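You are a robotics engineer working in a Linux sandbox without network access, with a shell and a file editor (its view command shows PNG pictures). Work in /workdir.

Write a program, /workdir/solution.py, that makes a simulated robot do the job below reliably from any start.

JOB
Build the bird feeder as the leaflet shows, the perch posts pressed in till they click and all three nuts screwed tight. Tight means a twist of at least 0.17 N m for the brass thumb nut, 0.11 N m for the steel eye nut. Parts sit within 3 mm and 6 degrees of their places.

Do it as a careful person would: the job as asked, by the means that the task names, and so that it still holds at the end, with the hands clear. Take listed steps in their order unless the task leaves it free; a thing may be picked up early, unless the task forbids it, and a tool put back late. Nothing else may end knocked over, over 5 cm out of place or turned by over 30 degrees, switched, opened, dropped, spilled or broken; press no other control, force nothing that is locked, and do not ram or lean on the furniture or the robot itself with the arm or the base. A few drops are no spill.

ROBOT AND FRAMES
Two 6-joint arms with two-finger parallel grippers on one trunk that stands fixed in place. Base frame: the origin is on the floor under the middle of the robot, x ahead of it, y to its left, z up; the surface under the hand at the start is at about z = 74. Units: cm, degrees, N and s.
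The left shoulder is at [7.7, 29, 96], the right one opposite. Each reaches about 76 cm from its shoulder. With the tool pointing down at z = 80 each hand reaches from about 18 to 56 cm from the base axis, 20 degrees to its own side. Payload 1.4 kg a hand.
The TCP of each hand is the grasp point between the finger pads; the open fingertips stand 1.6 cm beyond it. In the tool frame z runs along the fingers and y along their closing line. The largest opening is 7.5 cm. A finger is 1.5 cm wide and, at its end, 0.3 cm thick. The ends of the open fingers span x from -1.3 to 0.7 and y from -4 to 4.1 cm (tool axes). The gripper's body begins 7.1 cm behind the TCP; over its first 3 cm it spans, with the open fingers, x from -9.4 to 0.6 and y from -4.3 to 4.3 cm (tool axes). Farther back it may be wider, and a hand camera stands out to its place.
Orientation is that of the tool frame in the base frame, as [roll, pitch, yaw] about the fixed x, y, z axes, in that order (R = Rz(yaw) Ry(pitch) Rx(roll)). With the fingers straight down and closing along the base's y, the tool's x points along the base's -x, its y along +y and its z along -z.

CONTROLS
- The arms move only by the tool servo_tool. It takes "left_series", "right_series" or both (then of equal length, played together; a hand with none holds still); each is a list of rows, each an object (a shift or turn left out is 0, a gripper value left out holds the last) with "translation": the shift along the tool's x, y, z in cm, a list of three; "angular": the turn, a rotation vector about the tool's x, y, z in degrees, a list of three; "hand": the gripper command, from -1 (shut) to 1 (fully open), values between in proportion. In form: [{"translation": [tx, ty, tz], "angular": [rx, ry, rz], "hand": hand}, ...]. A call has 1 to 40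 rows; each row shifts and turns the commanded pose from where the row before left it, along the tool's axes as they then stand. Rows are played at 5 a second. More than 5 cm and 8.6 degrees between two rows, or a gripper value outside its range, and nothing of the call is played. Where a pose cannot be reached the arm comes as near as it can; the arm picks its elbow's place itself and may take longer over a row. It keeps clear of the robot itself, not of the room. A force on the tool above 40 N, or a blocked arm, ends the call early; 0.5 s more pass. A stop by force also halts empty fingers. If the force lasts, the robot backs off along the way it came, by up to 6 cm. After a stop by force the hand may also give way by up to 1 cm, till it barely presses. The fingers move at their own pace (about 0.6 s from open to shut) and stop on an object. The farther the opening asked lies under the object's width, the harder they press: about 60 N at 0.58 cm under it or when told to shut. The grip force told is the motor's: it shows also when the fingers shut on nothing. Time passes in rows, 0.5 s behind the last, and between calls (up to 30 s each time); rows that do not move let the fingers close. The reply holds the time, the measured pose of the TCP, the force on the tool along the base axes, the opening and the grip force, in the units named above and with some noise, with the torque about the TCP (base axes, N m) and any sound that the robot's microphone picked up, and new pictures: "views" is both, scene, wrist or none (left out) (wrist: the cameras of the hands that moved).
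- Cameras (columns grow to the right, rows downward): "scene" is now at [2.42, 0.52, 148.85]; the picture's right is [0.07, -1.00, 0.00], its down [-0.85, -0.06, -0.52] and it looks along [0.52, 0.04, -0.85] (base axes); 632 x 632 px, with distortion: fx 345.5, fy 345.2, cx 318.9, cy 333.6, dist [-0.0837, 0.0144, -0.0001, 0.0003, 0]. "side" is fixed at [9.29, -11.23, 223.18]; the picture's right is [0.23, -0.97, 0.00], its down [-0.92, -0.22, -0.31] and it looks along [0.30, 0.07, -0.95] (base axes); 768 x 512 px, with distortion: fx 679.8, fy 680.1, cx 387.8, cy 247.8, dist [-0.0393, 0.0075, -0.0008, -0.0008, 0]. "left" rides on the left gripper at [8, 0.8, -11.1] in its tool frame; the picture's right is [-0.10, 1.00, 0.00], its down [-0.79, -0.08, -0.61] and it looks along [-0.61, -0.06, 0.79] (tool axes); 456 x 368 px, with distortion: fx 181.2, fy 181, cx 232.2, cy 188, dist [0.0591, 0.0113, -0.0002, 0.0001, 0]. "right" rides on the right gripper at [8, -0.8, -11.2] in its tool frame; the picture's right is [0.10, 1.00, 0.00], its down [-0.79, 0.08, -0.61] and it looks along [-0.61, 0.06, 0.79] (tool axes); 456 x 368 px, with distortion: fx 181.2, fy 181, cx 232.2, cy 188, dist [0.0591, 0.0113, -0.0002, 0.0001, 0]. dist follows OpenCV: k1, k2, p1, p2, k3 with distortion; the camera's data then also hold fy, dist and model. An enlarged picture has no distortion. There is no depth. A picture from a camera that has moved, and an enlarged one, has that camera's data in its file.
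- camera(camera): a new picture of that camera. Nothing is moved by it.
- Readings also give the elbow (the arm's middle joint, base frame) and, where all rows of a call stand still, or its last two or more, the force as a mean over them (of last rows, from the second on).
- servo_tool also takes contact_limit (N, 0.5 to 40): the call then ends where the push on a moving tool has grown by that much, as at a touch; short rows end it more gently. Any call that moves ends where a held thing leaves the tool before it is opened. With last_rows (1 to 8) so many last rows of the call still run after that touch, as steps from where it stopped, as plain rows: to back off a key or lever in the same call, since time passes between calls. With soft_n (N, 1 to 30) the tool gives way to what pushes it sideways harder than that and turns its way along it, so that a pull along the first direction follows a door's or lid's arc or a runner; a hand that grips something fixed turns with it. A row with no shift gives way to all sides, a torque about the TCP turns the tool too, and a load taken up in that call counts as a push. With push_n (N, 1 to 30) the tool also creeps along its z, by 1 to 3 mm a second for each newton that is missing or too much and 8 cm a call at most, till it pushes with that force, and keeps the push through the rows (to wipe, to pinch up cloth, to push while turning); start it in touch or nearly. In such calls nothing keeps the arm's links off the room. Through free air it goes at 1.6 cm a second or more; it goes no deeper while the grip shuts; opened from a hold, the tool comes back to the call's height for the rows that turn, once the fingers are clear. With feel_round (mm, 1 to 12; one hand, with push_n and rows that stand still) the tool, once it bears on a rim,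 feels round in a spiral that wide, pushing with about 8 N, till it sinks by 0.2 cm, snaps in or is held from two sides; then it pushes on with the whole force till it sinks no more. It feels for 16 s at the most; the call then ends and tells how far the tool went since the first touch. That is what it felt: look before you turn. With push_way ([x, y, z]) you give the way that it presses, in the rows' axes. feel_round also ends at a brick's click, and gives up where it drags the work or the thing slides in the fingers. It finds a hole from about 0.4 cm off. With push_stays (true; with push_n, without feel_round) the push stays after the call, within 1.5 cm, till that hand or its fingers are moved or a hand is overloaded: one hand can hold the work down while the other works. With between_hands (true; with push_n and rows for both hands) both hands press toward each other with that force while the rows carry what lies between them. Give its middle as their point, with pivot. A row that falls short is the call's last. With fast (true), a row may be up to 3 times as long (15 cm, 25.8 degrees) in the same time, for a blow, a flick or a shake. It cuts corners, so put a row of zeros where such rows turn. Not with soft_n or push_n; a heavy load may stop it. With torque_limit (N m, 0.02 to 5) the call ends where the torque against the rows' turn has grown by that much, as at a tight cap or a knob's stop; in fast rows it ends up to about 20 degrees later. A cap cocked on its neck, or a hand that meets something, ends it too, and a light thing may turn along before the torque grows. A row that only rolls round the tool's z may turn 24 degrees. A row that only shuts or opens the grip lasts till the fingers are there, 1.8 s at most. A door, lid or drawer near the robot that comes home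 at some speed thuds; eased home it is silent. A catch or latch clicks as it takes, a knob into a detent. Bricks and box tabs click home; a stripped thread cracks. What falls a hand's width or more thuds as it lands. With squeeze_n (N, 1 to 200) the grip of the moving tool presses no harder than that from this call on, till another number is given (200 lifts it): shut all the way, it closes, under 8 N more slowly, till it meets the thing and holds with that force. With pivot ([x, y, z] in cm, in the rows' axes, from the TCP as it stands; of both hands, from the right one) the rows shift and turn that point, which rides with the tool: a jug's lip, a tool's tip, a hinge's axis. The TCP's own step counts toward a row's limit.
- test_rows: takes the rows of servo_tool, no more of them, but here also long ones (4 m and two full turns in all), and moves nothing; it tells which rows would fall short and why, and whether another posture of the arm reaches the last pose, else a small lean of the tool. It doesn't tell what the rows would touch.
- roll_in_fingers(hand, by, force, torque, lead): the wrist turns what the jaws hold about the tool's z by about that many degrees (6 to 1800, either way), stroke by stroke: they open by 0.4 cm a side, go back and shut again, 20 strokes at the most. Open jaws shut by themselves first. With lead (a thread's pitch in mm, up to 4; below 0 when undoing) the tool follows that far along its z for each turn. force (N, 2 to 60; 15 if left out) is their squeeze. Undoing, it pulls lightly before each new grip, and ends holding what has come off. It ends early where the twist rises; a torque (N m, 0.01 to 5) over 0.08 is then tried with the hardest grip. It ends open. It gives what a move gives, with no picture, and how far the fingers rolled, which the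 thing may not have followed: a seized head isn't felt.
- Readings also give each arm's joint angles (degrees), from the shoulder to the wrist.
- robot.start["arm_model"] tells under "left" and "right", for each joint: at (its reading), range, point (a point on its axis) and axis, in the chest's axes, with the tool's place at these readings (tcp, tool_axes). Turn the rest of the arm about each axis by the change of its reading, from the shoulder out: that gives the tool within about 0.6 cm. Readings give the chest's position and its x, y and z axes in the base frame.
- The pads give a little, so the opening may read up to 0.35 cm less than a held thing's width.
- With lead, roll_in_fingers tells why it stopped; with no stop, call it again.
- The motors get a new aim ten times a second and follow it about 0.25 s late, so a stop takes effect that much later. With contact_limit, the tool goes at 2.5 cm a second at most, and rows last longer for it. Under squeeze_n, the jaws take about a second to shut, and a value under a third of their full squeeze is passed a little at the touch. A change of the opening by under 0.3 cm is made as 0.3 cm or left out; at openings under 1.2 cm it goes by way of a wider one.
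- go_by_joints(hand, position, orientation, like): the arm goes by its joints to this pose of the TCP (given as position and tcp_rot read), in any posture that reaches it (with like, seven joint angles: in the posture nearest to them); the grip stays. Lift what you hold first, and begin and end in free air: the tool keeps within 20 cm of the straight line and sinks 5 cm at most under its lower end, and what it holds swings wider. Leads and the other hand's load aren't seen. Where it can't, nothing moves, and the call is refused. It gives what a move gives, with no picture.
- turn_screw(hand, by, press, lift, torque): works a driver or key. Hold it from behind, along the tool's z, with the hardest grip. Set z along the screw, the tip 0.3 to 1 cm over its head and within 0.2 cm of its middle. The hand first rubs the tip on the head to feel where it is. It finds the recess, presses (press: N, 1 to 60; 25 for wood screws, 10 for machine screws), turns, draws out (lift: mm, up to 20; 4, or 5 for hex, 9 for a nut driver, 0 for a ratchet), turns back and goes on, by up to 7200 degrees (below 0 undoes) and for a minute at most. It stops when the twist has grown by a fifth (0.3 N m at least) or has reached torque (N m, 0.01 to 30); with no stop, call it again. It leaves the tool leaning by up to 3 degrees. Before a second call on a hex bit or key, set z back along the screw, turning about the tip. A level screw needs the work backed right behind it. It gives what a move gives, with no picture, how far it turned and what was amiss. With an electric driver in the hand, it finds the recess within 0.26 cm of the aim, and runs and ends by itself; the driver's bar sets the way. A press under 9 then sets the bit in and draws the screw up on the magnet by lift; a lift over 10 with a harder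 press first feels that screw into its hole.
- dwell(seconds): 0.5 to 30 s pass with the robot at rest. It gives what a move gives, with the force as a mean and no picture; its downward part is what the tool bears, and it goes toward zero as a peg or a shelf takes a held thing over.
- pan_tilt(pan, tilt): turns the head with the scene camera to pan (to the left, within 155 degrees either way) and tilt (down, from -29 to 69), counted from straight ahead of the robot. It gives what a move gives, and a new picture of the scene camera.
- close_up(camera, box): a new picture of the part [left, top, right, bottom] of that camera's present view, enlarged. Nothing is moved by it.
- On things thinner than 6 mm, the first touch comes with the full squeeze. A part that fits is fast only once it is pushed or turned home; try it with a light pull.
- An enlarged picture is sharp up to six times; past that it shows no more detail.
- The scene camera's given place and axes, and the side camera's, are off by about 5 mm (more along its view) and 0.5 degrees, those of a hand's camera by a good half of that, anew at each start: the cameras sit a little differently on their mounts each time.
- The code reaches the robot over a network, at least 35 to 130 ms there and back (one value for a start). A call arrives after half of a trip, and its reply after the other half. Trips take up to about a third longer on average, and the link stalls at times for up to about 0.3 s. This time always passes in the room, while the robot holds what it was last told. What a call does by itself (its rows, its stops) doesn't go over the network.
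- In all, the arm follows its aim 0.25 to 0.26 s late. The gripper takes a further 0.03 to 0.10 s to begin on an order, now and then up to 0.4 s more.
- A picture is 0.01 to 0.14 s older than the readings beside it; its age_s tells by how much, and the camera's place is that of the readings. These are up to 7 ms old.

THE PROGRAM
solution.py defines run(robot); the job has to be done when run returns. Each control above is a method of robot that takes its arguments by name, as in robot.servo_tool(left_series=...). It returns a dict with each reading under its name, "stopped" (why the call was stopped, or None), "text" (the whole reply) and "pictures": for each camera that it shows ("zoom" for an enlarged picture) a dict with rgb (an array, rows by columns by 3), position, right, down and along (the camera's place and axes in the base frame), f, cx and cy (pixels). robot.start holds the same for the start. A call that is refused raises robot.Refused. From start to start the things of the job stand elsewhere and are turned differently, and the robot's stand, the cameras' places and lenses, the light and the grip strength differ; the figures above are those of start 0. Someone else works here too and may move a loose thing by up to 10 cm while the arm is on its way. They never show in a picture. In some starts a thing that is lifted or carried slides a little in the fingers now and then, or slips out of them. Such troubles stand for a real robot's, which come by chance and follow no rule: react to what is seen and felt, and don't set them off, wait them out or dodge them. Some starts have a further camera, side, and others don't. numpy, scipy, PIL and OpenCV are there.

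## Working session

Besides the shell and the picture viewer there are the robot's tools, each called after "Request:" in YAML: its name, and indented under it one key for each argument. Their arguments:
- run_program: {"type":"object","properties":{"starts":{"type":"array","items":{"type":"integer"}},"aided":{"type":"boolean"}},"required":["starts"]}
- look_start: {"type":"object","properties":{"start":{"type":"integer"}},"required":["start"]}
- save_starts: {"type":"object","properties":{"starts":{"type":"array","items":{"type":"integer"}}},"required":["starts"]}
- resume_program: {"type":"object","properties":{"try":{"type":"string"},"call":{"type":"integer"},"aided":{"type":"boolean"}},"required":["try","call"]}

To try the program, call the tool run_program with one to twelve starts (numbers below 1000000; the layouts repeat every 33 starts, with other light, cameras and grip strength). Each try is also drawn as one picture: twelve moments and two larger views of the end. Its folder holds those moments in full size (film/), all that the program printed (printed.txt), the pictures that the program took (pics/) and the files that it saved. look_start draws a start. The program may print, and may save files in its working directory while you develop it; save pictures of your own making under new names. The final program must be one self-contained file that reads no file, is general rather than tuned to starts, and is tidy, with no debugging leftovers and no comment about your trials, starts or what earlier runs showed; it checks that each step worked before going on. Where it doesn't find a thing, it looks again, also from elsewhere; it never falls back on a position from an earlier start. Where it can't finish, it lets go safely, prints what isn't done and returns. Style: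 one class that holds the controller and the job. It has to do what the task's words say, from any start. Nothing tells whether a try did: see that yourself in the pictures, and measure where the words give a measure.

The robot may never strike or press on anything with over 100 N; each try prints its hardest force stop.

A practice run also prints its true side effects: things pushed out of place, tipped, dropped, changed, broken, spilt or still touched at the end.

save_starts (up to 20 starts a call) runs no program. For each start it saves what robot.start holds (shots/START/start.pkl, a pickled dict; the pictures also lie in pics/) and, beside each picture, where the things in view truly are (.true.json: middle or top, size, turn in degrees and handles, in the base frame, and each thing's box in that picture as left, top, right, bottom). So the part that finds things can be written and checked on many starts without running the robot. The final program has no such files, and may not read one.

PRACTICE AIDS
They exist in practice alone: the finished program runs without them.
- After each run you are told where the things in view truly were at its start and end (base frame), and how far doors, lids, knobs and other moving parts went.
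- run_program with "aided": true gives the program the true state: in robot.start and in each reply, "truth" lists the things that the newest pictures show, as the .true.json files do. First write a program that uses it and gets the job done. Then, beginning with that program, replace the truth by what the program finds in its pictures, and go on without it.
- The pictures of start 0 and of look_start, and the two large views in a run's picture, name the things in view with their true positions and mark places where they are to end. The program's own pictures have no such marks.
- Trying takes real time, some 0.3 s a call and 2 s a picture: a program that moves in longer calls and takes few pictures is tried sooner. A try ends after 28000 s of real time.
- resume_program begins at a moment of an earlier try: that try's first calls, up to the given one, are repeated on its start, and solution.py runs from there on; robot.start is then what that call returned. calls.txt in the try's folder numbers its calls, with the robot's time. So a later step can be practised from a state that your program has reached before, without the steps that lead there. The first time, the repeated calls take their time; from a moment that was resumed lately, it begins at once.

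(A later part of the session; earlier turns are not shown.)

```bash
cd /workdir && cat src/20_fit.py src/25_find.py src/27_grips.py
```

```text
# ---------------------------------------------------------------- fitting shapes to pictures
# Poses here are those of a thing in the camera's frame; pictures are free of distortion.

NOTHING = np.zeros((0, 14, 4))


def camera_pose(picture):
    u, _, v = np.linalg.svd(np.c_[picture['right'], picture['down'], picture['along']])
    return frame(u @ v, picture['position'])


def pixels(picture, P):
    ray = P[..., :2] / np.maximum(P[..., 2:], 0.5)
    if 'dist' in picture:
        r2 = np.minimum((ray ** 2).sum(-1, keepdims=True), 4)
        ray = ray * (1 + picture['dist'][0] * r2 + picture['dist'][1] * r2 ** 2)
    return ray * picture['f'] + [picture['cx'], picture['cy']]


def hidden(P, solids):
    """Which points have a solid between them and the origin."""
    if not len(solids) or not len(P):
        return np.zeros(len(P), bool)
    S = solids.astype(np.float32)
    rate = (P.astype(np.float32) @ S[..., :3].reshape(-1, 3).T).reshape(len(P), *S.shape[:2])
    rate[np.abs(rate) < 1e-6] = 1e-6
    t = -S[..., 3] / rate
    enter, leave = np.where(rate < 0, t, -np.inf).max(2), np.where(rate > 0, t, np.inf).min(2)
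    return ((enter < leave) & (enter < 1) & (leave > 0)).any(1)


def visible_edges(picture, shape, T, others):
    """Edge points in sight, their normals in the picture, which are on the outline, and their rows."""
    E = shape['edges']
    sight = unit(E[:, :3] - inv(T)[:3, 3])
    across = unit(np.cross(E[:, 3:6], sight))
    P = E[:, :3] + across * E[:, 12:]
    facing = -np.einsum('nfk,nk->nf', E[:, 6:12].reshape(-1, 2, 3), sight)
    round_body = E[:, 12] != 0
    C = apply(T, P)
    uv = pixels(picture, C)
    size = np.array(picture['rgb'].shape[1::-1])
    i = np.flatnonzero((round_body | (facing.max(1) > 0.08)) & (C[:, 2] > 2) & (uv > 3).all(1) & (uv < size - 4).all(1)
                       & (np.abs((E[:, 3:6] * sight).sum(1)) < 0.97))
    i = i[~hidden(C[i], np.concatenate([moved_solids(T, shape['solids'], -shape['shrink']), others]))]
    outward = across[i] * np.sign(E[i, 12:] + ((E[i, 6:9] + E[i, 9:12]) * across[i]).sum(1, keepdims=True))
    along = unit(pixels(picture, apply(T, P[i] + 0.01 * E[i, 3:6])) - uv[i])
    normals = along[:, ::-1] * [-1, 1]
    normals *= np.where((normals * (pixels(picture, apply(T, P[i] + 0.01 * outward)) - uv[i])).sum(1) < 0, -1, 1)[:, None]
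    return P[i], normals, (round_body | (facing.min(1) < 0))[i], i


def pixel_rates(picture, T, P):
    """How the points' pixels move with the six-vector of the pose."""
    C = apply(T, P)
    A = np.zeros((len(P), 2, 3))
    A[:, 0, 0] = A[:, 1, 1] = picture['f'] / C[:, 2]
    A[:, :, 2] = -picture['f'] * C[:, :2] / C[:, 2:] ** 2
    A = A @ T[:3, :3]
    return np.concatenate([A, np.cross(P[:, None], A)], 2)


def tones(picture):
    """Log brightness, red against blue, and green against both."""
    if 'tones' not in picture:
        g = np.log(cv2.GaussianBlur(picture['rgb'].astype(np.float32), (0, 0), 0.7) + 25)
        picture['tones'] = np.dstack([g.mean(2), 1.5 * (g[..., 0] - g[..., 2]), 2 * g[..., 1] - g[..., 0] - g[..., 2]])
    return picture['tones']


def edge_maps(picture, level):
    """Edge strength (0 to 1) for eight directions, in a picture made `level` times smaller."""
    if level not in picture:
        small = cv2.resize(tones(picture), None, fx=1 / level, fy=1 / level, interpolation=cv2.INTER_AREA)
        gx, gy = cv2.Sobel(small, cv2.CV_32F, 1, 0) / 4, cv2.Sobel(small, cv2.CV_32F, 0, 1) / 4
        a, b = (gx * gx - gy * gy).sum(2), 2 * (gx * gy).sum(2)
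        power = [np.maximum(a * float(np.cos(t)) + b * float(np.sin(t)), 0) for t in np.arange(8) * np.pi / 4]
        picture[level] = np.array([cv2.GaussianBlur(e / (e + 0.02), (0, 0), 0.8) for e in power])
    return picture[level]


def rough_poses(picture, shape, T, cov, others, rng):
    """The few best poses within the covariance, by an annealed random search."""
    P, normals = visible_edges(picture, shape, T, others)[:2]
    if len(P) < 8:
        return [T]
    some = rng.permutation(len(P))[:160]
    P, normals = P[some], normals[some]
    J = pixel_rates(picture, T, P)
    H = np.einsum('nai,naj->ij', J, J) / len(P)
    doubt = np.sqrt(np.trace(H @ cov))
    if doubt < 2:
        return [T]
    uv = pixels(picture, apply(T, P))
    way = np.round(np.arctan2(normals[:, 1], normals[:, 0]) * 8 / np.pi).astype(int) % 8
    prior, best, scatter = np.linalg.inv(cov), np.zeros((1, 6)), 1.5 * cov
    for level in [n for n in (8, 4, 2) if n < max(doubt / 3, 2.1)]:
        maps = edge_maps(picture, level)
        for narrow in (1.0, 0.6):
            tried = np.repeat(best, 900 // len(best), 0)
            tried = np.vstack([best, tried + rng.multivariate_normal(np.zeros(6), scatter, len(tried), check_valid='ignore')])
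            at = ((uv.ravel() + tried @ J.reshape(-1, 6).T).reshape(len(tried), -1, 2) + 0.5) / level
            at = np.clip(at, 0, np.array(maps.shape[:0:-1]) - 1).astype(np.int32)
            score = maps[way, at[..., 1], at[..., 0]].mean(1) - 0.004 * ((tried @ prior) * tried).sum(1)
            best = tried[np.argsort(-score)[:30]]
            scatter = np.linalg.inv(prior + H / (level * narrow) ** 2)
    distinct = []
    for d in best:
        if all((d - e) @ H @ (d - e) > 16 for e in distinct):
            distinct.append(d)
    return [T @ step(d) for d in distinct[:3]] + [T]


def sample(image, uv):
    uv = uv.astype(np.float32)
    return cv2.remap(image, uv[..., 0], uv[..., 1], cv2.INTER_LINEAR, borderMode=cv2.BORDER_REPLICATE)


def edge_peaks(picture, uv, normals, reach):
    """Offsets and strengths (0 to 1) of the edges that cross each normal."""
    across = normals[:, None] * np.arange(-reach - 2, reach + 3)[:, None]
    along = normals[:, ::-1] * [-1, 1]
    strip = sum(sample(tones(picture), (uv + along * k)[:, None] + across) for k in (-1.5, 0, 1.5)) / 3
    g = np.linalg.norm(strip[:, 2:] - strip[:, :-2], axis=2)
    a, b, c = g[:, :-2], g[:, 1:-1], g[:, 2:]
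    peak = (b >= a) & (b > c)
    offsets = np.arange(-reach, reach + 1) + np.where(peak, 0.5 * (a - c) / np.minimum(a - 2 * b + c, -1e-6), 0)
    return offsets, np.where(peak, b * b / (b * b + 0.012), 0)


def refine_pose(picture, shape, T, expected, cov, others, widths=(4, 2, 1)):
    """Draws the edges onto the picture's.  Gives the pose, how well it fits, and what the picture
    alone says about it (information matrix and vector)."""
    prior = np.linalg.inv(cov)
    for width in widths:
        P, normals, outline, _ = visible_edges(picture, shape, T, others)
        if len(P) < 8:
            return dict(pose=T, score=0.0, count=len(P))
        C = apply(T, P)
        J = np.einsum('na,nai->ni', normals, pixel_rates(picture, T, P))
        fuzz = max(1.0, 0.02 * picture['f'] / np.median(C[:, 2]))
        width = max(width, fuzz)
        offsets, strength = edge_peaks(picture, pixels(picture, C), normals, int(3 * width + 1))
        d, off = np.zeros(6), delta(expected, T)
        for _ in range(6):
            w = strength * np.exp(-0.5 * ((offsets - (J @ d)[:, None]) / width) ** 2)
            total = w.sum(1)
            aim = (w * offsets).sum(1) / (total + 1e-9)
            weight = min(1, 40 / len(P)) / (0.6 * width) ** 2 * total / (total + 0.25)
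            H, b = (J.T * weight) @ J, J.T @ (weight * aim)
            d = np.linalg.solve(H + prior, b - prior @ off)
        T = T @ step(d)
    off = delta(expected, T)
    return dict(pose=T, score=w.max(1).mean(), count=len(P), info=H, pull=b - H @ d, odd=off @ prior @ off,
                inside=(pixels(picture, C) - (2 + 4 * fuzz) * normals)[outline | ~outline.any()])


def fit_pose(picture, shape, T, cov, others, rng):
    fits = [refine_pose(picture, shape, start, T, cov, others) for start in rough_poses(picture, shape, T, cov, others, rng)]
    return max(fits, key=lambda f: f['score'] - 0.002 * f.get('odd', 0))



# ---------------------------------------------------------------- finding shapes in pictures

def endless(picture):
    """A picture's camera without the picture's borders."""
    return dict(f=picture['f'], rgb=np.broadcast_to(0, (40000, 40000, 3)), cx=20000, cy=20000)


def mosaic(whole, tiles):
    """Pastes enlarged pictures over one that was taken from the same place and shows them all."""
    f = min(tile['f'] for tile in tiles)
    k = f / whole['f']
    size = tuple(int(n * k) for n in whole['rgb'].shape[1::-1])
    joined = dict(rgb=np.zeros(size[::-1] + (3,), np.uint8), f=f, cx=k * whole['cx'], cy=k * whole['cy'], camera=whole['camera'])
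    for t in [whole] + tiles:
        k = f / t['f']
        M = np.array([[k, 0, joined['cx'] - k * t['cx']], [0, k, joined['cy'] - k * t['cy']]])
        cv2.warpAffine(t['rgb'], M, size, joined['rgb'], cv2.INTER_LINEAR, cv2.BORDER_REPLICATE if t is whole else cv2.BORDER_TRANSPARENT)
    return joined


def ground(picture, view, uv, z):
    """Where the rays of some pixels meet a level plane; `view` is the camera's pose."""
    uv = np.asarray(uv, float)
    ray = np.concatenate([(uv - [picture['cx'], picture['cy']]) / picture['f'], np.ones(uv.shape[:-1] + (1,))], -1)
    ray = ray @ view[:3, :3].T
    return view[:3, 3] + ray * (z - view[2, 3]) / np.minimum(ray[..., 2:], -1e-3)


def likeness(relative_tones, colour):
    mean, deviation = np.array(COLOURS[colour], np.float32)
    return np.exp(-0.125 * (((relative_tones - mean) / deviation) ** 2).sum(-1) ** 2)


def standing_out(picture, scale):
    """Where a picture (`scale` pixels to the cm) has sharp edges or is brighter than its surroundings."""
    bright = tones(picture)[..., 0]
    coarse = cv2.resize(bright, None, fx=2 / scale, fy=2 / scale, interpolation=cv2.INTER_AREA)
    round_about = cv2.medianBlur(np.uint8(80 * (coarse - 3)), 21) / np.float32(80) + 3
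    sharp = np.abs(bright - cv2.GaussianBlur(bright, (0, 0), 0.15 * scale)) > 0.07
    found = cv2.medianBlur(np.uint8(sharp | (bright > cv2.resize(round_about, bright.shape[::-1]) + 0.17)), 3)
    return cv2.morphologyEx(found, cv2.MORPH_CLOSE, np.ones((int(0.7 * scale) | 1,) * 2, np.uint8))


def blot(mask, picture, P, value=0, grow=0):
    """Paints the outline of some points (camera frame) into a mask."""
    if (P[:, 2] > 1).any():
        outline = cv2.convexHull(np.clip(pixels(picture, P), -9000, 9000).astype(np.int32))
        cv2.fillConvexPoly(mask, outline, value)
        cv2.polylines(mask, [outline], True, value, 1 + 2 * int(grow))


def patches(mask, join):
    """Area and box (left, top, right, bottom) of a mask's patches, the largest first."""
    joined = cv2.dilate(mask.astype(np.uint8), np.ones((2 * join + 1,) * 2, np.uint8))
    count, labels, stats, _ = cv2.connectedComponentsWithStats(joined)
    areas = np.bincount(labels[mask], minlength=count)
    return [(areas[k], np.r_[stats[k, :2], stats[k, :2] + stats[k, 2:4]]) for k in 1 + np.argsort(-areas[1:])]


def match_shape(picture, view, shape, rest_poses, window, like, free):
    """Tries a shape at all headings and places in a window.  Gives (score, pose in the room), the best first."""
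    middle = ground(picture, view, (window[:2] + window[2:]) / 2, TABLE + apply(rest_poses[0], shape['middle'])[2])
    scale = picture['f'] / apply(inv(view), middle)[2]
    radius = scale * np.linalg.norm(shape['size']) / 2
    level = int(np.clip(2 ** np.round(np.log2(radius ** 0.5 / 2.6)), 1, 8))
    pad = int(1.5 * radius / level) + 3
    low, high = (window[:2] // level).astype(int), (window[2:] // level).astype(int) + 1

    def cut(image, outside):
        image = np.pad(image[max(low[1] - pad, 0):high[1] + pad, max(low[0] - pad, 0):high[0] + pad],
                       [(max(pad - low[1], 0), 2 * pad), (max(pad - low[0], 0), 2 * pad)], constant_values=outside)
        return np.lib.stride_tricks.sliding_window_view(image, (high - low)[::-1])

    def small(image):
        return cv2.resize(image.astype(np.float32), None, fx=1 / level, fy=1 / level, interpolation=cv2.INTER_AREA)

    known = small(free)
    edges = [cut(m * known + 0.25 * (1 - known), 0.25) for m in edge_maps(picture, level)]
    colour = cut(small(like) * known + 0.4 * (1 - known), 0.4)
    centre, found = pixels(picture, apply(inv(view), middle)), []
    for rest in rest_poses:
        upright = np.hypot(*rest[2, :2]) < 0.01
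        span = shape['headings'] if upright else 360
        for yaw in np.linspace(-span / 2, span / 2, int(np.ceil(span * DEG * radius / (2.0 * level))), endpoint=False):
            T = shift(middle[0], middle[1], TABLE) @ turn(2, yaw) @ rest
            P, normals, outline, _ = visible_edges(endless(picture), shape, inv(view) @ T, NOTHING)
            if outline.sum() < 12:
                continue
            some = np.unique(np.linspace(0, len(P) - 1, 110).astype(int))
            at = (pixels(picture, apply(inv(view) @ T, P[some])) - centre) / level + pad
            normals, outline = normals[some], outline[some]
            ways = np.round(np.arctan2(normals[:, 1], normals[:, 0]) * 8 / np.pi).astype(int) % 8
            score = sum(edges[w][v, u] for w, (u, v) in zip(ways, np.clip(np.round(at), 0, 2 * pad).astype(int))) / len(some)
            inside = (at - 1.3 * normals - pad) * np.resize([1, 1, 0.5], len(at))[:, None] + pad
            for points, weight in ((inside, 0.4), (at + 2.5 * normals, -0.2)):
                points = np.clip(np.round(points[outline][::2]), 0, 2 * pad).astype(int)
                score += weight * sum(colour[v, u] for u, v in points) / len(points)
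            best = np.unravel_index(score.argmax(), score.shape)
            place = ground(picture, view, (low + best[::-1] + 0.5) * level - 0.5, middle[2])
            found.append((score[best], shift(*(place - middle)) @ T))
    return sorted(found, key=lambda f: -f[0])


# ---------------------------------------------------------------- grips and places

def along(offsets, z, width, penalty):
    return [((u * s, 0, z), 1, width, penalty * u) for u in offsets for s in ((1, -1) if u else (1,))]


# Where each kind may be pinched: point, closing axis, width, and how much worse that is than the best.
GRIPS = dict(pan=along((0, 2, 3.5, 4.7), 1.45, 3.96, 0.1) + [((u, 0, 1.3), 0, 0.15, 1.6) for u in (5.63, -5.63)]
             + [((0, v, 1.3), 1, 0.15, 2.0) for v in (1.91, -1.91)],
             wedge=along((0, 2, 3.5, 4.7), 1.35, 3.94, 0.12), post=[((0, 0, z), 0, 1.59, 0) for z in (1.75, 2.1)],
             rail=along((0, 2.5, 5), 0.6, 1.8, 0.15), cup=[((0, 0, 2.35), 0, 4.82, 0)],
             roof=along((0, 2, 4.5), 5.15, 2.4, 0.5), bar=along((0, 2.5, 4.5), 0.5, 1.98, 0.15),
             end=[((0, 0, 11.3), 0, 1.79, 0)] + [((0, y, 10), 0, 1.79, 0.2) for y in (2.6, -2.6)],
             pane=along((0, 2.5, 4.5), 6.8, 0.3, 0.12), thumb=[((0, 0, 0.95), 0, 2.46, 0)],
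             eye=[((0, 0, 3.2), 1, 0.66, 0), ((0, 0, 2.69), 0, 3.22, 0.3), ((0, 0, 0.6), 0, 2.0, 0.5)])

# Points of the pads (x, z) that may take the pinch, the best first, and what each costs.
PAD = np.array([(-0.1, 0.2), (-0.1, 0.5), (-0.1, 0.8), (0.2, 0.8), (-0.5, 0.8), (-0.1, 1.05), (0.2, 1.05), (-0.45, 1.05),
                (-0.1, 1.25), (0.25, 1.25), (-0.45, 1.25), (0.35, 1.38)])
PAD_COST = 0.8 * PAD[:, 1] + 0.5 * np.abs(PAD[:, 0] + 0.1) + 3 * np.maximum(PAD[:, 1] - 1.1, 0)

# For each kind: its places on the floor, the height on the part that fingers must stay above there,
# and the heights above the place at which it meets a hole, rod or groove.
PLACES = dict(pan=([shift(0, v, 0.95) for v in (4.9, -4.9)], 0.8, [0.75]), wedge=([shift(0, 0, 0.95)], 0.8, [0.75]),
              post=([shift(u, v, 0.94) for u in (10, -10) for v in (8.2, -8.2)], 0.78, [0.76]),
              rail=([shift(0, v, 3.71) for v in (8.2, -8.2)], 0, [1.28]),
              cup=([shift(u, 0, 0.95) for u in (11.8, -11.8)], 0.8, [0.75]),
              end=([turn(2, a) @ shift(-7.4, 0, 0.95) for a in (0, 180)], 1.4, [15.95, 0.75]),
              pane=([shift(0, v, 3.95) for v in (3.39, -3.39)], 1.4, [8.25]), roof=([shift(0, 0, 9.7)], 4.45, [3.5]),
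              bar=([shift(0, 0, 15.2)], 0, [1.7]), thumb=([shift(u, 0, 16.0) for u in (7.4, -7.4)], 0, [0.9]),
              eye=([shift(0, 0, 16.0)], 0, [0.8]))


def alike(name):
    """The turns that leave a thing looking the same."""
    return turn(2, np.arange(0, 360, 15 if kind(name) in ROUND else SHAPES[kind(name)]['headings']))


def grasps(name, planes):
    """Tool poses in a part's frame, each as deep as some planes (normal, height) under the fingers allow;
    with their widths and costs."""
    found = []
    for point, axis, width, cost in GRIPS[kind(name)]:
        y = np.eye(3)[axis]
        sides = alike(name) if kind(name) in ROUND else turn(2, [0, 180])
        G = (shift(*point) @ sides @ frame(np.c_[np.cross(y, -UP), y, -UP], np.zeros(3)))[:, None] @ turn(1, np.arange(0, 360, 5))
        G = G.reshape(-1, 1, 4, 4) @ np.array([shift(-x, 0, -z) for x, z in PAD])
        fine = np.ones(G.shape[:2], bool)
        for normal, height in planes:
            lowest = (carried(G.reshape(-1, 4, 4), FINGER_CORNERS * [1, 0, 1]) @ normal).min(1).reshape(fine.shape)
            fine &= (lowest > height + 0.13) & (G[..., :3, 2] @ normal < -0.4) & (np.abs(G[..., :3, 1] @ normal) < 0.13)
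        costs = np.where(fine, cost + PAD_COST, np.inf)
        found += [(g[c.argmin()], width, c.min()) for g, c in zip(G, costs) if c.min() < np.inf]
    return [np.array(column) for column in zip(*found)] or [np.zeros((0, 4, 4)), np.zeros(0), np.zeros(0)]


def slanted(T, widths, skews, tips):
    """Tool poses turned about the vertical and tipped sideways against their grasps, which a light part
    follows as the fingers shut; with the openings that they need and their costs."""
    skew, tip = (a.ravel() for a in np.meshgrid(skews, tips))
    facing = turn(2, heading(T[:, :3, 1].T) - 90)
    facing[:, :3, 3] = carried(T, np.array([[0, 0, 1.0]]))[:, 0]
    S = facing[:, None] @ turn(2, skew) @ turn(0, tip) @ (inv(facing) @ T)[:, None]
    a, b = np.abs(skew) * DEG, np.abs(tip) * DEG
    openings = np.minimum(widths[:, None] / np.cos(a) / np.cos(b) + 2.5 * np.tan(a) + 1.2 * np.tan(b) + 1.1, 7.5)
    lowest = (S[..., 2, :3] @ (FINGER_CORNERS * [1, 0, 1]).T).min(-1) + S[..., 2, 3]
    S[..., 2, 3] += np.maximum(TABLE + 0.15 - lowest + np.abs(S[..., 2, 1]) * (openings / 2 + 0.3), 0) * (b > 0)
    return S, openings, 4 * a + 7 * b + (a + b > 0)


def ground_under(T, height=TABLE):
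    """A level plane of the room as (normal, height) in the frame of a thing at T."""
    return T[2, :3], height - T[2, 3]
```

```bash
cd /workdir && cat src/30_class.py src/35_search.py src/37_watch.py
```

```text
PARK = np.array([-120.0, 0, 125, 50, 90, 0])
AREA = box((16, 92), (-58, 58), (TABLE, TABLE + 8))
THINGS = ['floor', 'leaflet', 'roof', 'end 1', 'rack', 'end 2', 'pane 1', 'pane 2', 'holder', 'rail 1', 'rail 2', 'wedge',
          'cup 1', 'cup 2', 'post 1', 'post 2', 'post 3', 'post 4', 'thumb 1', 'thumb 2', 'pan 1', 'pan 2', 'bar', 'eye']
SQUEEZE = dict(cup=15, post=50, thumb=40, eye=40)
STANDS = dict(end='rack', pane='rack', post='holder')
SLOTS = dict(end=[turn(2, a) @ shift(-10.6, 0, 0.6) for a in (0, 180)], pane=[shift(0, y, 0.6) for y in (2.8, -2.8)],
             post=[shift(x, 0, 0.6) for x in (-6.3, -2.1, 2.1, 6.3)])


class Trouble(Exception):
    """A step did not work."""


class FeederBuilder:
    """The controller of the two arms and the job."""

    def __init__(self, robot):
        self.robot = robot
        self.rng = np.random.default_rng(0)
        self.reply = robot.start
        self.lens = dict(robot.start['pictures'])
        self.reading = {h: self.tool_reading(h) for h in SIDE}
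        self.command = dict(self.reading)
        self.angles = {h: joint_angles(h, self.reading[h]) for h in SIDE}
        self.width = {h: self.reply[h + '_width'] for h in SIDE}
        self.mount = {h: inv(self.reading[h]) @ camera_pose(self.lens[h]) for h in SIDE}
        self.value, self.parent, self.index, self.cov = {}, {}, {}, np.zeros((0, 0))
        self.things, self.table_tone, self.seat, self.adrift = [], {}, {}, set()
        self.start_filter()

    def note(self, *words):
        """A hook for progress reports."""

    # ------------------------------------------------------------ the filter
    # Each entry is a pose relative to its parent (a thing, a hand or the room), except the joints'
    # errors.  A hand's true pose is base * arm(readings + errors) * local, where `local` takes up
    # what the arm's model leaves unexplained near the present posture.

    def start_filter(self):
        self.enter('scene', camera_pose(self.lens['scene']), spread((0.5, 0.5, 0.9), 0.5))
        for h, s in SIDE.items():
            at_shoulder = adjoint(shift(6, 30 * s, 96))
            self.enter(h + ' base', np.eye(4), at_shoulder @ spread(1.5, 0.7) @ at_shoulder.T)
            self.enter(h + ' joints', np.array([0, 0, -1.0, 0, 0, 0, 0, 0, 0.3, 0.6, 0.9, 0]),
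                       np.diag([0.7, 0.8, 1.2, 3.5, 2.5, 2.5, 0.01, 0.06, 0.2, 0.4, 0.8, 0.5]) ** 2)
            self.enter(h + ' local', np.eye(4), spread(0.1, 0.15))
            self.enter(h + ' eye', self.mount[h], spread(0.35, 0.3), h)
            now = self.angles[h]
            self.angles[h] = joint_angles(h, shift(35, 20 * s, 88) @ turn(1, 180))
            tool = self.pose(h)
            self.update(self.rates(h, None)[:3], delta(tool, links(h, self.angles[h])[-1])[:3], 0.7 ** 2 * np.eye(3))
            self.angles[h] = now

    def enter(self, name, value, cov, parent=None):
        """Sets an entry anew, with no tie to the others."""
        if name not in self.index:
            self.index[name] = slice(len(self.cov), len(self.cov) + len(cov))
            self.cov = np.pad(self.cov, (0, len(cov)))
        i = self.index[name]
        self.cov[i, :] = self.cov[:, i] = 0
        self.cov[i, i] = cov
        self.value[name], self.parent[name] = value, parent

    def attach(self, name, parent):
        """From now on a thing moves with this parent."""
        change = np.eye(len(self.cov))
        change[self.index[name]] = self.rates(name, parent)
        self.cov = change @ self.cov @ change.T
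        self.value[name], self.parent[name] = inv(self.pose(parent)) @ self.pose(name), parent

    def loosen(self, name, cov):
        self.cov[self.index[name], self.index[name]] += cov

    def joint_errors(self, hand, q):
        errors = self.value[hand + ' joints']
        return errors[:6] + errors[6:] * joint_loads(hand, links(hand, q))

    def pose(self, name):
        """The true pose of a thing, camera or hand in the room."""
        if name is None:
            return np.eye(4)
        if name in SIDE:
            return self.true_tool(name, self.angles[name])
        return self.pose(self.parent[name]) @ self.value[name]

    def true_tool(self, hand, q):
        return self.value[hand + ' base'] @ links(hand, q + self.joint_errors(hand, q))[-1] @ self.value[hand + ' local']

    def angles_for(self, hand, T):
        """The joint readings at which the tool truly is at T (one pose, or many with the present sag)."""
        q = joint_angles(hand, inv(self.value[hand + ' base']) @ T @ inv(self.value[hand + ' local']))
        rough = q - self.joint_errors(hand, self.angles[hand])
        return q - self.joint_errors(hand, rough) if q.ndim == 1 else rough

    def twists(self, name):
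        A = np.zeros((6, len(self.cov)))
        while name is not None and name not in SIDE:
            A[:, self.index[name]] = adjoint(self.pose(name))
            name = self.parent[name]
        if name is not None:
            q, base = self.angles[name], adjoint(self.value[name + ' base'])
            J = base @ joint_twists(name, links(name, q + self.joint_errors(name, q)))
            A[:, self.index[name + ' base']] = base
            A[:, self.index[name + ' joints']] = np.c_[J, J * joint_loads(name, links(name, q))]
            A[:, self.index[name + ' local']] = adjoint(self.pose(name))
        return A

    def rates(self, name, seen_from):
        """How a thing's pose relative to another changes with the filter's entries."""
        return adjoint(inv(self.pose(name))) @ (self.twists(name) - self.twists(seen_from))

    def doubt(self, name, seen_from):
        A = self.rates(name, seen_from)
        return A @ self.cov @ A.T

    def update(self, A, miss, noise, rounds=1, relinearise=None):
        before, change = dict(self.value), np.zeros(len(self.cov))
        for k in range(rounds):
            if k:
                A, miss = relinearise()
            gain = np.linalg.solve(A @ self.cov @ A.T + noise, A @ self.cov).T
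            change = gain @ (miss + A @ change)
            for name, i in self.index.items():
                self.value[name] = before[name] + change[i] if before[name].ndim == 1 else before[name] @ step(change[i])
        keep = np.eye(len(self.cov)) - gain @ A
        self.cov = keep @ self.cov @ keep.T + gain @ noise @ gain.T

    def measure(self, name, seen_from, T, noise):
        """Tells the filter that a thing's pose relative to another is T."""
        def linearise():
            return self.rates(name, seen_from), delta(inv(self.pose(seen_from)) @ self.pose(name), T)
        A, miss = linearise()
        self.update(A, miss, noise, 3 if np.linalg.norm(miss[3:]) > DEG else 1, linearise)

    def tool_reading(self, hand):
        R = Rotation.from_euler('xyz', self.reply[hand + '_tcp_rot'], degrees=True).as_matrix()
        return frame(R, self.reply[hand + '_position'])

    def arm_is_at(self, hand, reading):
        """Takes in a new reading; the farther the arm went, the less its local error still holds."""
        q = joint_angles(hand, reading)
        if np.isnan(q).any():
            q = np.delete(self.reply[hand + '_joint angles'], 2)
        went = np.linalg.norm(q - self.angles[hand])
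        self.reading[hand], self.angles[hand] = reading, q
        if went > 0.3:
            name, keep = hand + ' local', np.exp(-0.01 - went / 120 - (went / 60) ** 2)
            i = self.index[name]
            self.cov[i, :] *= keep
            self.cov[:, i] *= keep
            self.loosen(name, (1 - keep ** 2) * spread(0.1, 0.15))
            self.value[name] = step(keep * delta(np.eye(4), self.value[name]))

    # ------------------------------------------------------------ looking

    def eye(self, camera):
        return camera if camera == 'scene' else camera + ' eye'

    def shape(self, name):
        return fingers_shape(self.width[name]) if name in SIDE else SHAPES[kind(name)]

    def zoom(self, camera, points, margin=1.0):
        """An enlarged picture of some points of the room, or None if they are out of view."""
        lens = self.lens[camera]
        size = np.array(lens['rgb'].shape[1::-1])
        P = apply(inv(self.pose(self.eye(camera))), points)
        P = P[P[:, 2] > 2]
        if not len(P):
            return None
        uv = pixels(lens, P)
        pad = margin * lens['f'] / P[:, 2].min()
        low, high = np.clip(uv.min(0) - pad, 0, size), np.clip(uv.max(0) + pad, 0, size)
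        if (high - low).min() < 4:
            return None
        half = np.maximum((high - low) / 2, size / 12)
        middle = np.clip((low + high) / 2, half, size - half)
        corners = [int(round(v)) for v in np.r_[middle - half, middle + half]]
        picture = self.robot.close_up(camera=camera, box=corners)['pictures']['zoom']
        picture['camera'] = camera
        if camera in SIDE:
            self.arm_is_at(camera, camera_pose(picture) @ inv(self.mount[camera]))
        return picture

    def screens(self, picture, name):
        """The solids, in the camera's frame, that may hide a thing in a picture."""
        camera = picture['camera']
        view = inv(self.pose(self.eye(camera)))
        size = np.array(picture['rgb'].shape[1::-1])
        solids = [NOTHING]
        for other in self.things:
            if other != name:
                T, shape = view @ self.pose(other), self.shape(other)
                uv = pixels(picture, apply(T, shape['corners']))
                if (uv.max(0) > 0).all() and (uv.min(0) < size).all():
                    solids.append(moved_solids(T, shape['solids'], -0.03))
        for h in SIDE:
            if h != name:
                solids.append(moved_solids(view @ self.pose(h), gripper_solids(self.width[h]), 0.1 if h == camera else 0.5))
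            if h != camera:
                solids.append(moved_solids(view, self.arm_solids(h)))
        return np.concatenate(solids + [moved_solids(view, PLATE_SOLID)])

    def arm_solids(self, hand):
        F = self.true_links(hand)
        return np.concatenate([moved_solids(F[k], S) for k, S in ARM_SOLIDS.items()])

    def true_links(self, hand):
        q = self.angles[hand]
        return [self.value[hand + ' base'] @ F for F in links(hand, q + self.joint_errors(hand, q))[:-1]] + [self.pose(hand)]

    def fit(self, picture, name, T=None, extra=0.0):
        """Fits a thing near where it is expected, or near the pose T; `extra` widens the search."""
        eye, shape = self.eye(picture['camera']), self.shape(name)
        if T is None:
            T, cov = self.pose(name), self.doubt(name, eye)
        else:
            A = adjoint(inv(T)) @ self.twists(eye)
            cov = A @ self.cov @ A.T
        T = inv(self.pose(eye)) @ T
        found = fit_pose(picture, shape, T, 2 * cov + spread(0.03, 0.1) + extra, self.screens(picture, name), self.rng)
        found['moved'] = np.linalg.norm(apply(found['pose'], shape['middle']) - apply(T, shape['middle']))
        found['colour'] = found['part'] = 0.0
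        if found['score']:
            found['part'] = found['count'] / len(visible_edges(endless(picture), shape, found['pose'], NOTHING)[0])
            inside = sample(tones(picture), found['inside'][None])[0] - self.table_tone[picture['camera']]
            found['colour'] = likeness(inside, shape['colour']).mean() if shape['colour'] else 1.0
        return found

    def accept(self, picture, name, found):
        info, pull = found['info'].copy(), found['pull'].copy()
        if kind(name) in ROUND:
            info[5, :] = info[:, 5] = pull[5] = 0
        noise = np.linalg.inv(info + np.linalg.inv(spread(20, 90)))
        self.measure(name, self.eye(picture['camera']), found['pose'] @ step(noise @ pull), noise + spread(0.01, 0.03))

    # ------------------------------------------------------------ moving

    def call(self, tool, **arguments):
        self.reply = getattr(self.robot, tool)(**arguments)
        for h in SIDE:
            if h + '_position' in self.reply:
                self.arm_is_at(h, self.tool_reading(h))
                self.width[h] = self.reply[h + '_width']
        return self.reply

    def play(self, ways, opening=None, **options):
        """Plays commanded poses, a list for each hand; gives why it stopped, or None."""
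        count = max(len(way) for way in ways.values())
        for first in range(0, count, 40):
            series, lines = {}, {}
            for h, way in ways.items():
                lines[h] = [self.command[h]] + (list(way) + [way[-1]] * count)[first:min(first + 40, count)]
                series[h + '_series'] = rows(lines[h][0], lines[h][1:])
                if opening is not None:
                    series[h + '_series'][0]['hand'] = float(np.clip(opening / 3.75 - 1, -1, 1))
            reply = self.call('servo_tool', **series, **options)
            trouble = reply['stopped'] or ('out of reach' in reply['text'] and 'out of reach')
            for h, line in lines.items():
                if not trouble:
                    self.command[h] = line[-1]
                elif 'lies on the row' in reply['text']:
                    self.command[h] = nearest_on(line, self.reading[h])
                else:
                    self.command[h] = self.reading[h]
            if trouble:
                self.adrift.update(ways)
                return trouble
        return None

    def joint_way(self, hand, waypoints, length=4.7, angle=8.2):
        """Commanded poses through some sets of joint readings, as few as the rows' limits allow."""
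        last, q = self.command[hand], joint_angles(hand, self.command[hand])
        q = self.angles[hand] if np.isnan(q).any() else q
        dense = []
        for goal in waypoints:
            dense += list(np.linspace(q, goal, 2 + int(3 * np.abs(goal - q).max()))[1:])
            q = goal
        poses, way = links(hand, np.array(dense))[-1], []
        for T, following in zip(poses[:-1], poses[1:]):
            turned = np.arccos(np.clip((np.sum(last[:3, :3] * following[:3, :3]) - 1) / 2, -1, 1)) / DEG
            if np.linalg.norm(following[:3, 3] - last[:3, 3]) > length or turned > angle:
                way.append(T)
                last = T
        return way + [poses[-1]]

    def commanded(self, hand, T):
        return links(hand, self.angles_for(hand, T))[-1]

    def glide(self, hand, T, length=3.0, angle=6.0, **options):
        """Takes the tool straight to the true pose T."""
        return self.play({hand: straight(self.command[hand], self.commanded(hand, T), length, angle)}, **options)


    # ------------------------------------------------------------ finding things

    def learn_table(self, picture):
        """Notes how the table looks to a camera."""
        on_table = np.zeros(picture['rgb'].shape[:2], np.uint8)
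        blot(on_table, picture, apply(inv(self.pose(self.eye(picture['camera']))), box((28, 66), (-48, 48), (TABLE,))), 1)
        seen = tones(picture)[on_table > 0][::7]
        seen = seen[seen[:, 0] > np.percentile(seen[:, 0], 85) - 0.5]
        tone = np.median(seen, 0)
        for _ in range(4):
            tone = np.median(seen[np.argsort(np.abs(seen - tone)[:, 1:].sum(1))[:len(seen) // 2]], 0)
        self.table_tone[picture['camera']] = tone

    def unexplained(self, picture, things):
        """A mask of what the robot and some known things do not hide."""
        view = inv(self.pose(self.eye(picture['camera'])))
        mask = np.ones(picture['rgb'].shape[:2], np.uint8)
        blot(mask, picture, apply(view, PLATE), 0, 4)
        for name in things:
            T = view @ self.pose(name)
            for piece in self.shape(name)['pieces']:
                blot(mask, picture, apply(T, piece), 0, 1 + 0.3 * picture['f'] / max(T[2, 3], 10))
        for h in SIDE:
            F = self.true_links(h)
            bodies = [apply(F[k], corners) for k, corners in ARM_BOXES if h != picture['camera']]
            for s in (1, -1):
                bodies.append(apply(F[6] @ shift(0, s * self.width[h] / 2, 0), FINGER_CORNERS * [1, s, 1]))
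            for corners in bodies:
                blot(mask, picture, apply(view, corners), 0, 4)
        return mask > 0

    def search(self, picture, names, any_way_up=False):
        """Looks in a picture for those of the named things whose place is not known."""
        camera, view = picture['camera'], self.pose(self.eye(picture['camera']))
        relative = tones(picture) - self.table_tone[camera]
        striking = standing_out(picture, picture['f'] / (1.2 * (view[2, 3] - TABLE)))
        in_area = np.zeros(relative.shape[:2], np.uint8)
        blot(in_area, picture, apply(inv(view), AREA), 1)
        likes, matches = {}, {}
        for name in [n for n in names if n not in self.things]:
            shape, colour = self.shape(name), self.shape(name)['colour']
            if colour not in likes:
                likes[colour] = likeness(relative, colour) * (striking if colour in ('steel', 'paper') else 1)
            like, free = likes[colour], self.unexplained(picture, self.things)
            places = [T for T in self.slots(name) if name == 'rack' or
                      sample(like, pixels(picture, apply(inv(view) @ T, shape['edges'][None, :, :3]))).mean() > 0.1]
            if any(self.confirm(name, camera, [T], 0.25, 1.5, 0.4) for T in places) or (kind(name) == 'pane' and not any_way_up):
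                continue
            ways = rests(name)[:None if any_way_up or kind(name) == 'post' else 1]
            if kind(name) == 'end':
                ways[0] = shift(0, 0, SLOTS['end'][0][2, 3]) @ ways[0]
            keys = []
            for area, window in patches(free & (in_area > 0) & (like > 0.4), 3)[:10]:
                scale = picture['f'] / apply(inv(view), ground(picture, view, (window[:2] + window[2:]) / 2, TABLE))[2]
                if area > 0.05 * np.prod(np.sort(shape['size'])[1:]) * scale ** 2:
                    key = (kind(name),) + tuple(window)
                    if key not in matches:
                        matches[key] = match_shape(picture, view, shape, ways, window, like, free)
                    keys += [key] if matches[key] and matches[key][0][0] > 0.45 else []
            for key in sorted(keys, key=lambda key: -matches[key][0][0])[:3]:
                poses, best = [], matches[key][0][0]
                for score, T in matches.pop(key):
                    if score > best - 0.15 and all(self.differ(name, T, other) for other in poses):
                        poses.append(T)
                matches[key] = []
                if self.confirm(name, camera, poses[:4], 0.25 + 0.02 * shape['size'].max(), 4, 0.66 - 0.3 * best):
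                    break

    def differ(self, name, A, B):
        far, turned = apart(A, B)
        return far > 0.8 or turned > 20

    def slots(self, name):
        """Free places in the rack or holder where a thing may stand."""
        if name == 'rack':
            return [self.pose(n) @ inv(SLOTS['end'][0]) for n in self.things if kind(n) == 'end']
        stand = STANDS.get(kind(name))
        places = [self.pose(stand) @ T for T in SLOTS[kind(name)]] if stand in self.things else []
        return [T for T in places if not self.taken(name, T)]

    def taken(self, name, T):
        middle = apply(T, self.shape(name)['middle'])
        return any(np.linalg.norm(apply(self.pose(n), self.shape(n)['middle']) - middle) < 1.5 for n in self.things)

    def settle_in_stands(self):
        """Ties what stands in a slot to its rack or holder."""
        for name in self.things:
            stand = STANDS.get(kind(name))
            if stand in self.things and self.parent[name] is None:
                for slot in SLOTS[kind(name)]:
                    T = self.nearest_alike(name, self.pose(stand) @ slot, self.pose(name))
                    far, turned = apart(T, self.pose(name))
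                    if far < 1.5 and turned < 10:
                        self.loosen(name, spread((0, 0, 0.3), 1))
                        self.attach(name, stand)
                        self.measure(name, stand, inv(self.pose(stand)) @ T, spread((0.15, 0.15, 0.03), 1.5))

    def nearest_alike(self, name, T, near):
        """Of the poses in which a thing looks as it does at T, the one nearest to another."""
        R = T[:3, :3].T @ near[:3, :3]
        yaw = heading((R[0, 0] + R[1, 1], R[1, 0] - R[0, 1]))
        span = self.shape(name)['headings']
        return T @ turn(2, yaw if kind(name) in ROUND else span * round(yaw / span))

    def confirm(self, name, camera, poses, place, yaw, needed):
        """Takes a close look at some poses that a thing may have, and enters the best if it fits."""
        shape = self.shape(name)
        picture = self.zoom(camera, apply(poses[0], shape['corners']), 1.5)
        if picture is None:
            return False
        fits = [self.fit(picture, name, T, level_spread(T, shape['middle'], place, yaw)) for T in poses]
        scores = [f['score'] + 0.15 * (f['colour'] - 0.6) - 0.3 * (1 - f['part']) ** 2 for f in fits]
        best = int(np.argmax(scores))
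        found = fits[best]
        self.note('confirm', name, np.round(scores, 2), 'needs %.2f colour %.2f part %.2f' % (needed, found['colour'], found['part']))
        if scores[best] < max(needed, 0.38) or found['part'] < 0.25 or found['colour'] < 0.15 or self.taken(name, poses[best]):
            return False
        self.enter(name, poses[best], level_spread(poses[best], shape['middle'], 2, 15))
        self.things.append(name)
        self.accept(picture, name, found)
        self.settle_in_stands()
        return True

    def survey(self):
        """One sharp picture of the whole work area from the head."""
        tiles = [self.zoom('scene', box(x, y, (TABLE,))) for x in ((16, 46), (46, 88)) for y in ((-58, -20), (-20, 20), (20, 58))]
        return mosaic(self.zoom('scene', np.vstack([AREA, [[92, 0, 102]]])), tiles)

    # ------------------------------------------------------------ keeping track of things

    def refit(self, picture, name, slack=None):
        """Brings a thing's pose up to date from a picture; `slack` is how far it may have moved unseen.
        True if it was seen, False if it is not there, None if the picture cannot tell."""
        found = self.fit(picture, name)
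        if slack is not None and found['count'] >= 8:
            wider = self.fit(picture, name, extra=slack)
            if wider['score'] > max(found['score'] + 0.04, 0.42):
                self.loosen(name, slack)
                found = wider
        self.note('fit', name, picture, found)
        if found['count'] < 15 or found['part'] < 0.08:
            return None
        if found['score'] < 0.38:
            return False if found['part'] > 0.4 else None
        self.accept(picture, name, found)
        return True

    def slack(self, name):
        """How far a thing may slide unnoticed: on the table, in the fingers, or in its seat."""
        middle = self.shape(name)['middle']
        if self.parent[name] in SIDE:
            A = adjoint(inv(self.value[name]) @ shift(0, 0, 0.5))
            return A @ spread((0.4, 0.03, 0.4), (1, 8, 1)) @ A.T
        if self.parent[name]:
            return spread(0.15, 1.5)
        return level_spread(self.pose(name), middle, 0.6, 40 / self.shape(name)['size'].max())

    def inspect(self, camera, name, also=(), margin=1.2):
        """Takes a close look at a thing, and at some others beside it."""
        picture = self.zoom(camera, apply(self.pose(name), self.shape(name)['corners']), margin)
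        if picture is None:
            return None
        for other in also:
            self.refit(picture, other)
        return self.refit(picture, name, self.slack(name))

    def look_around(self, hand):
        """Fits the larger things that a hand's camera sees, which also tells where the hand is."""
        ahead = apply(self.pose(hand + ' eye'), box((-9, 9), (-8, 3), (10,)))
        picture = self.zoom(hand, ahead, 0)
        view = inv(self.pose(hand + ' eye'))
        if hand not in self.table_tone:
            self.learn_table(picture)
        large = [n for n in self.things if self.shape(n)['size'].max() > 11 and n != 'leaflet' and self.parent[n] in (None, 'rack')]
        size = np.array(picture['rgb'].shape[1::-1])
        spans = {n: np.ptp(np.clip(pixels(picture, apply(view @ self.pose(n), self.shape(n)['corners'])), 0, size), axis=0) for n in large}
        for name in sorted((n for n in large if spans[n].min() > 25), key=lambda n: -spans[n].sum())[:4]:
            self.refit(picture, name)
        return picture

    def learn_fingers(self, hand):
        """Finds how the hand's camera sits, from the open fingers in its picture."""
        picture = self.zoom(hand, apply(self.pose(hand), box((-3, 1), (-5.5, 5.5), (-3, 1.6))), 0.5)
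        return self.refit(picture, hand)
```

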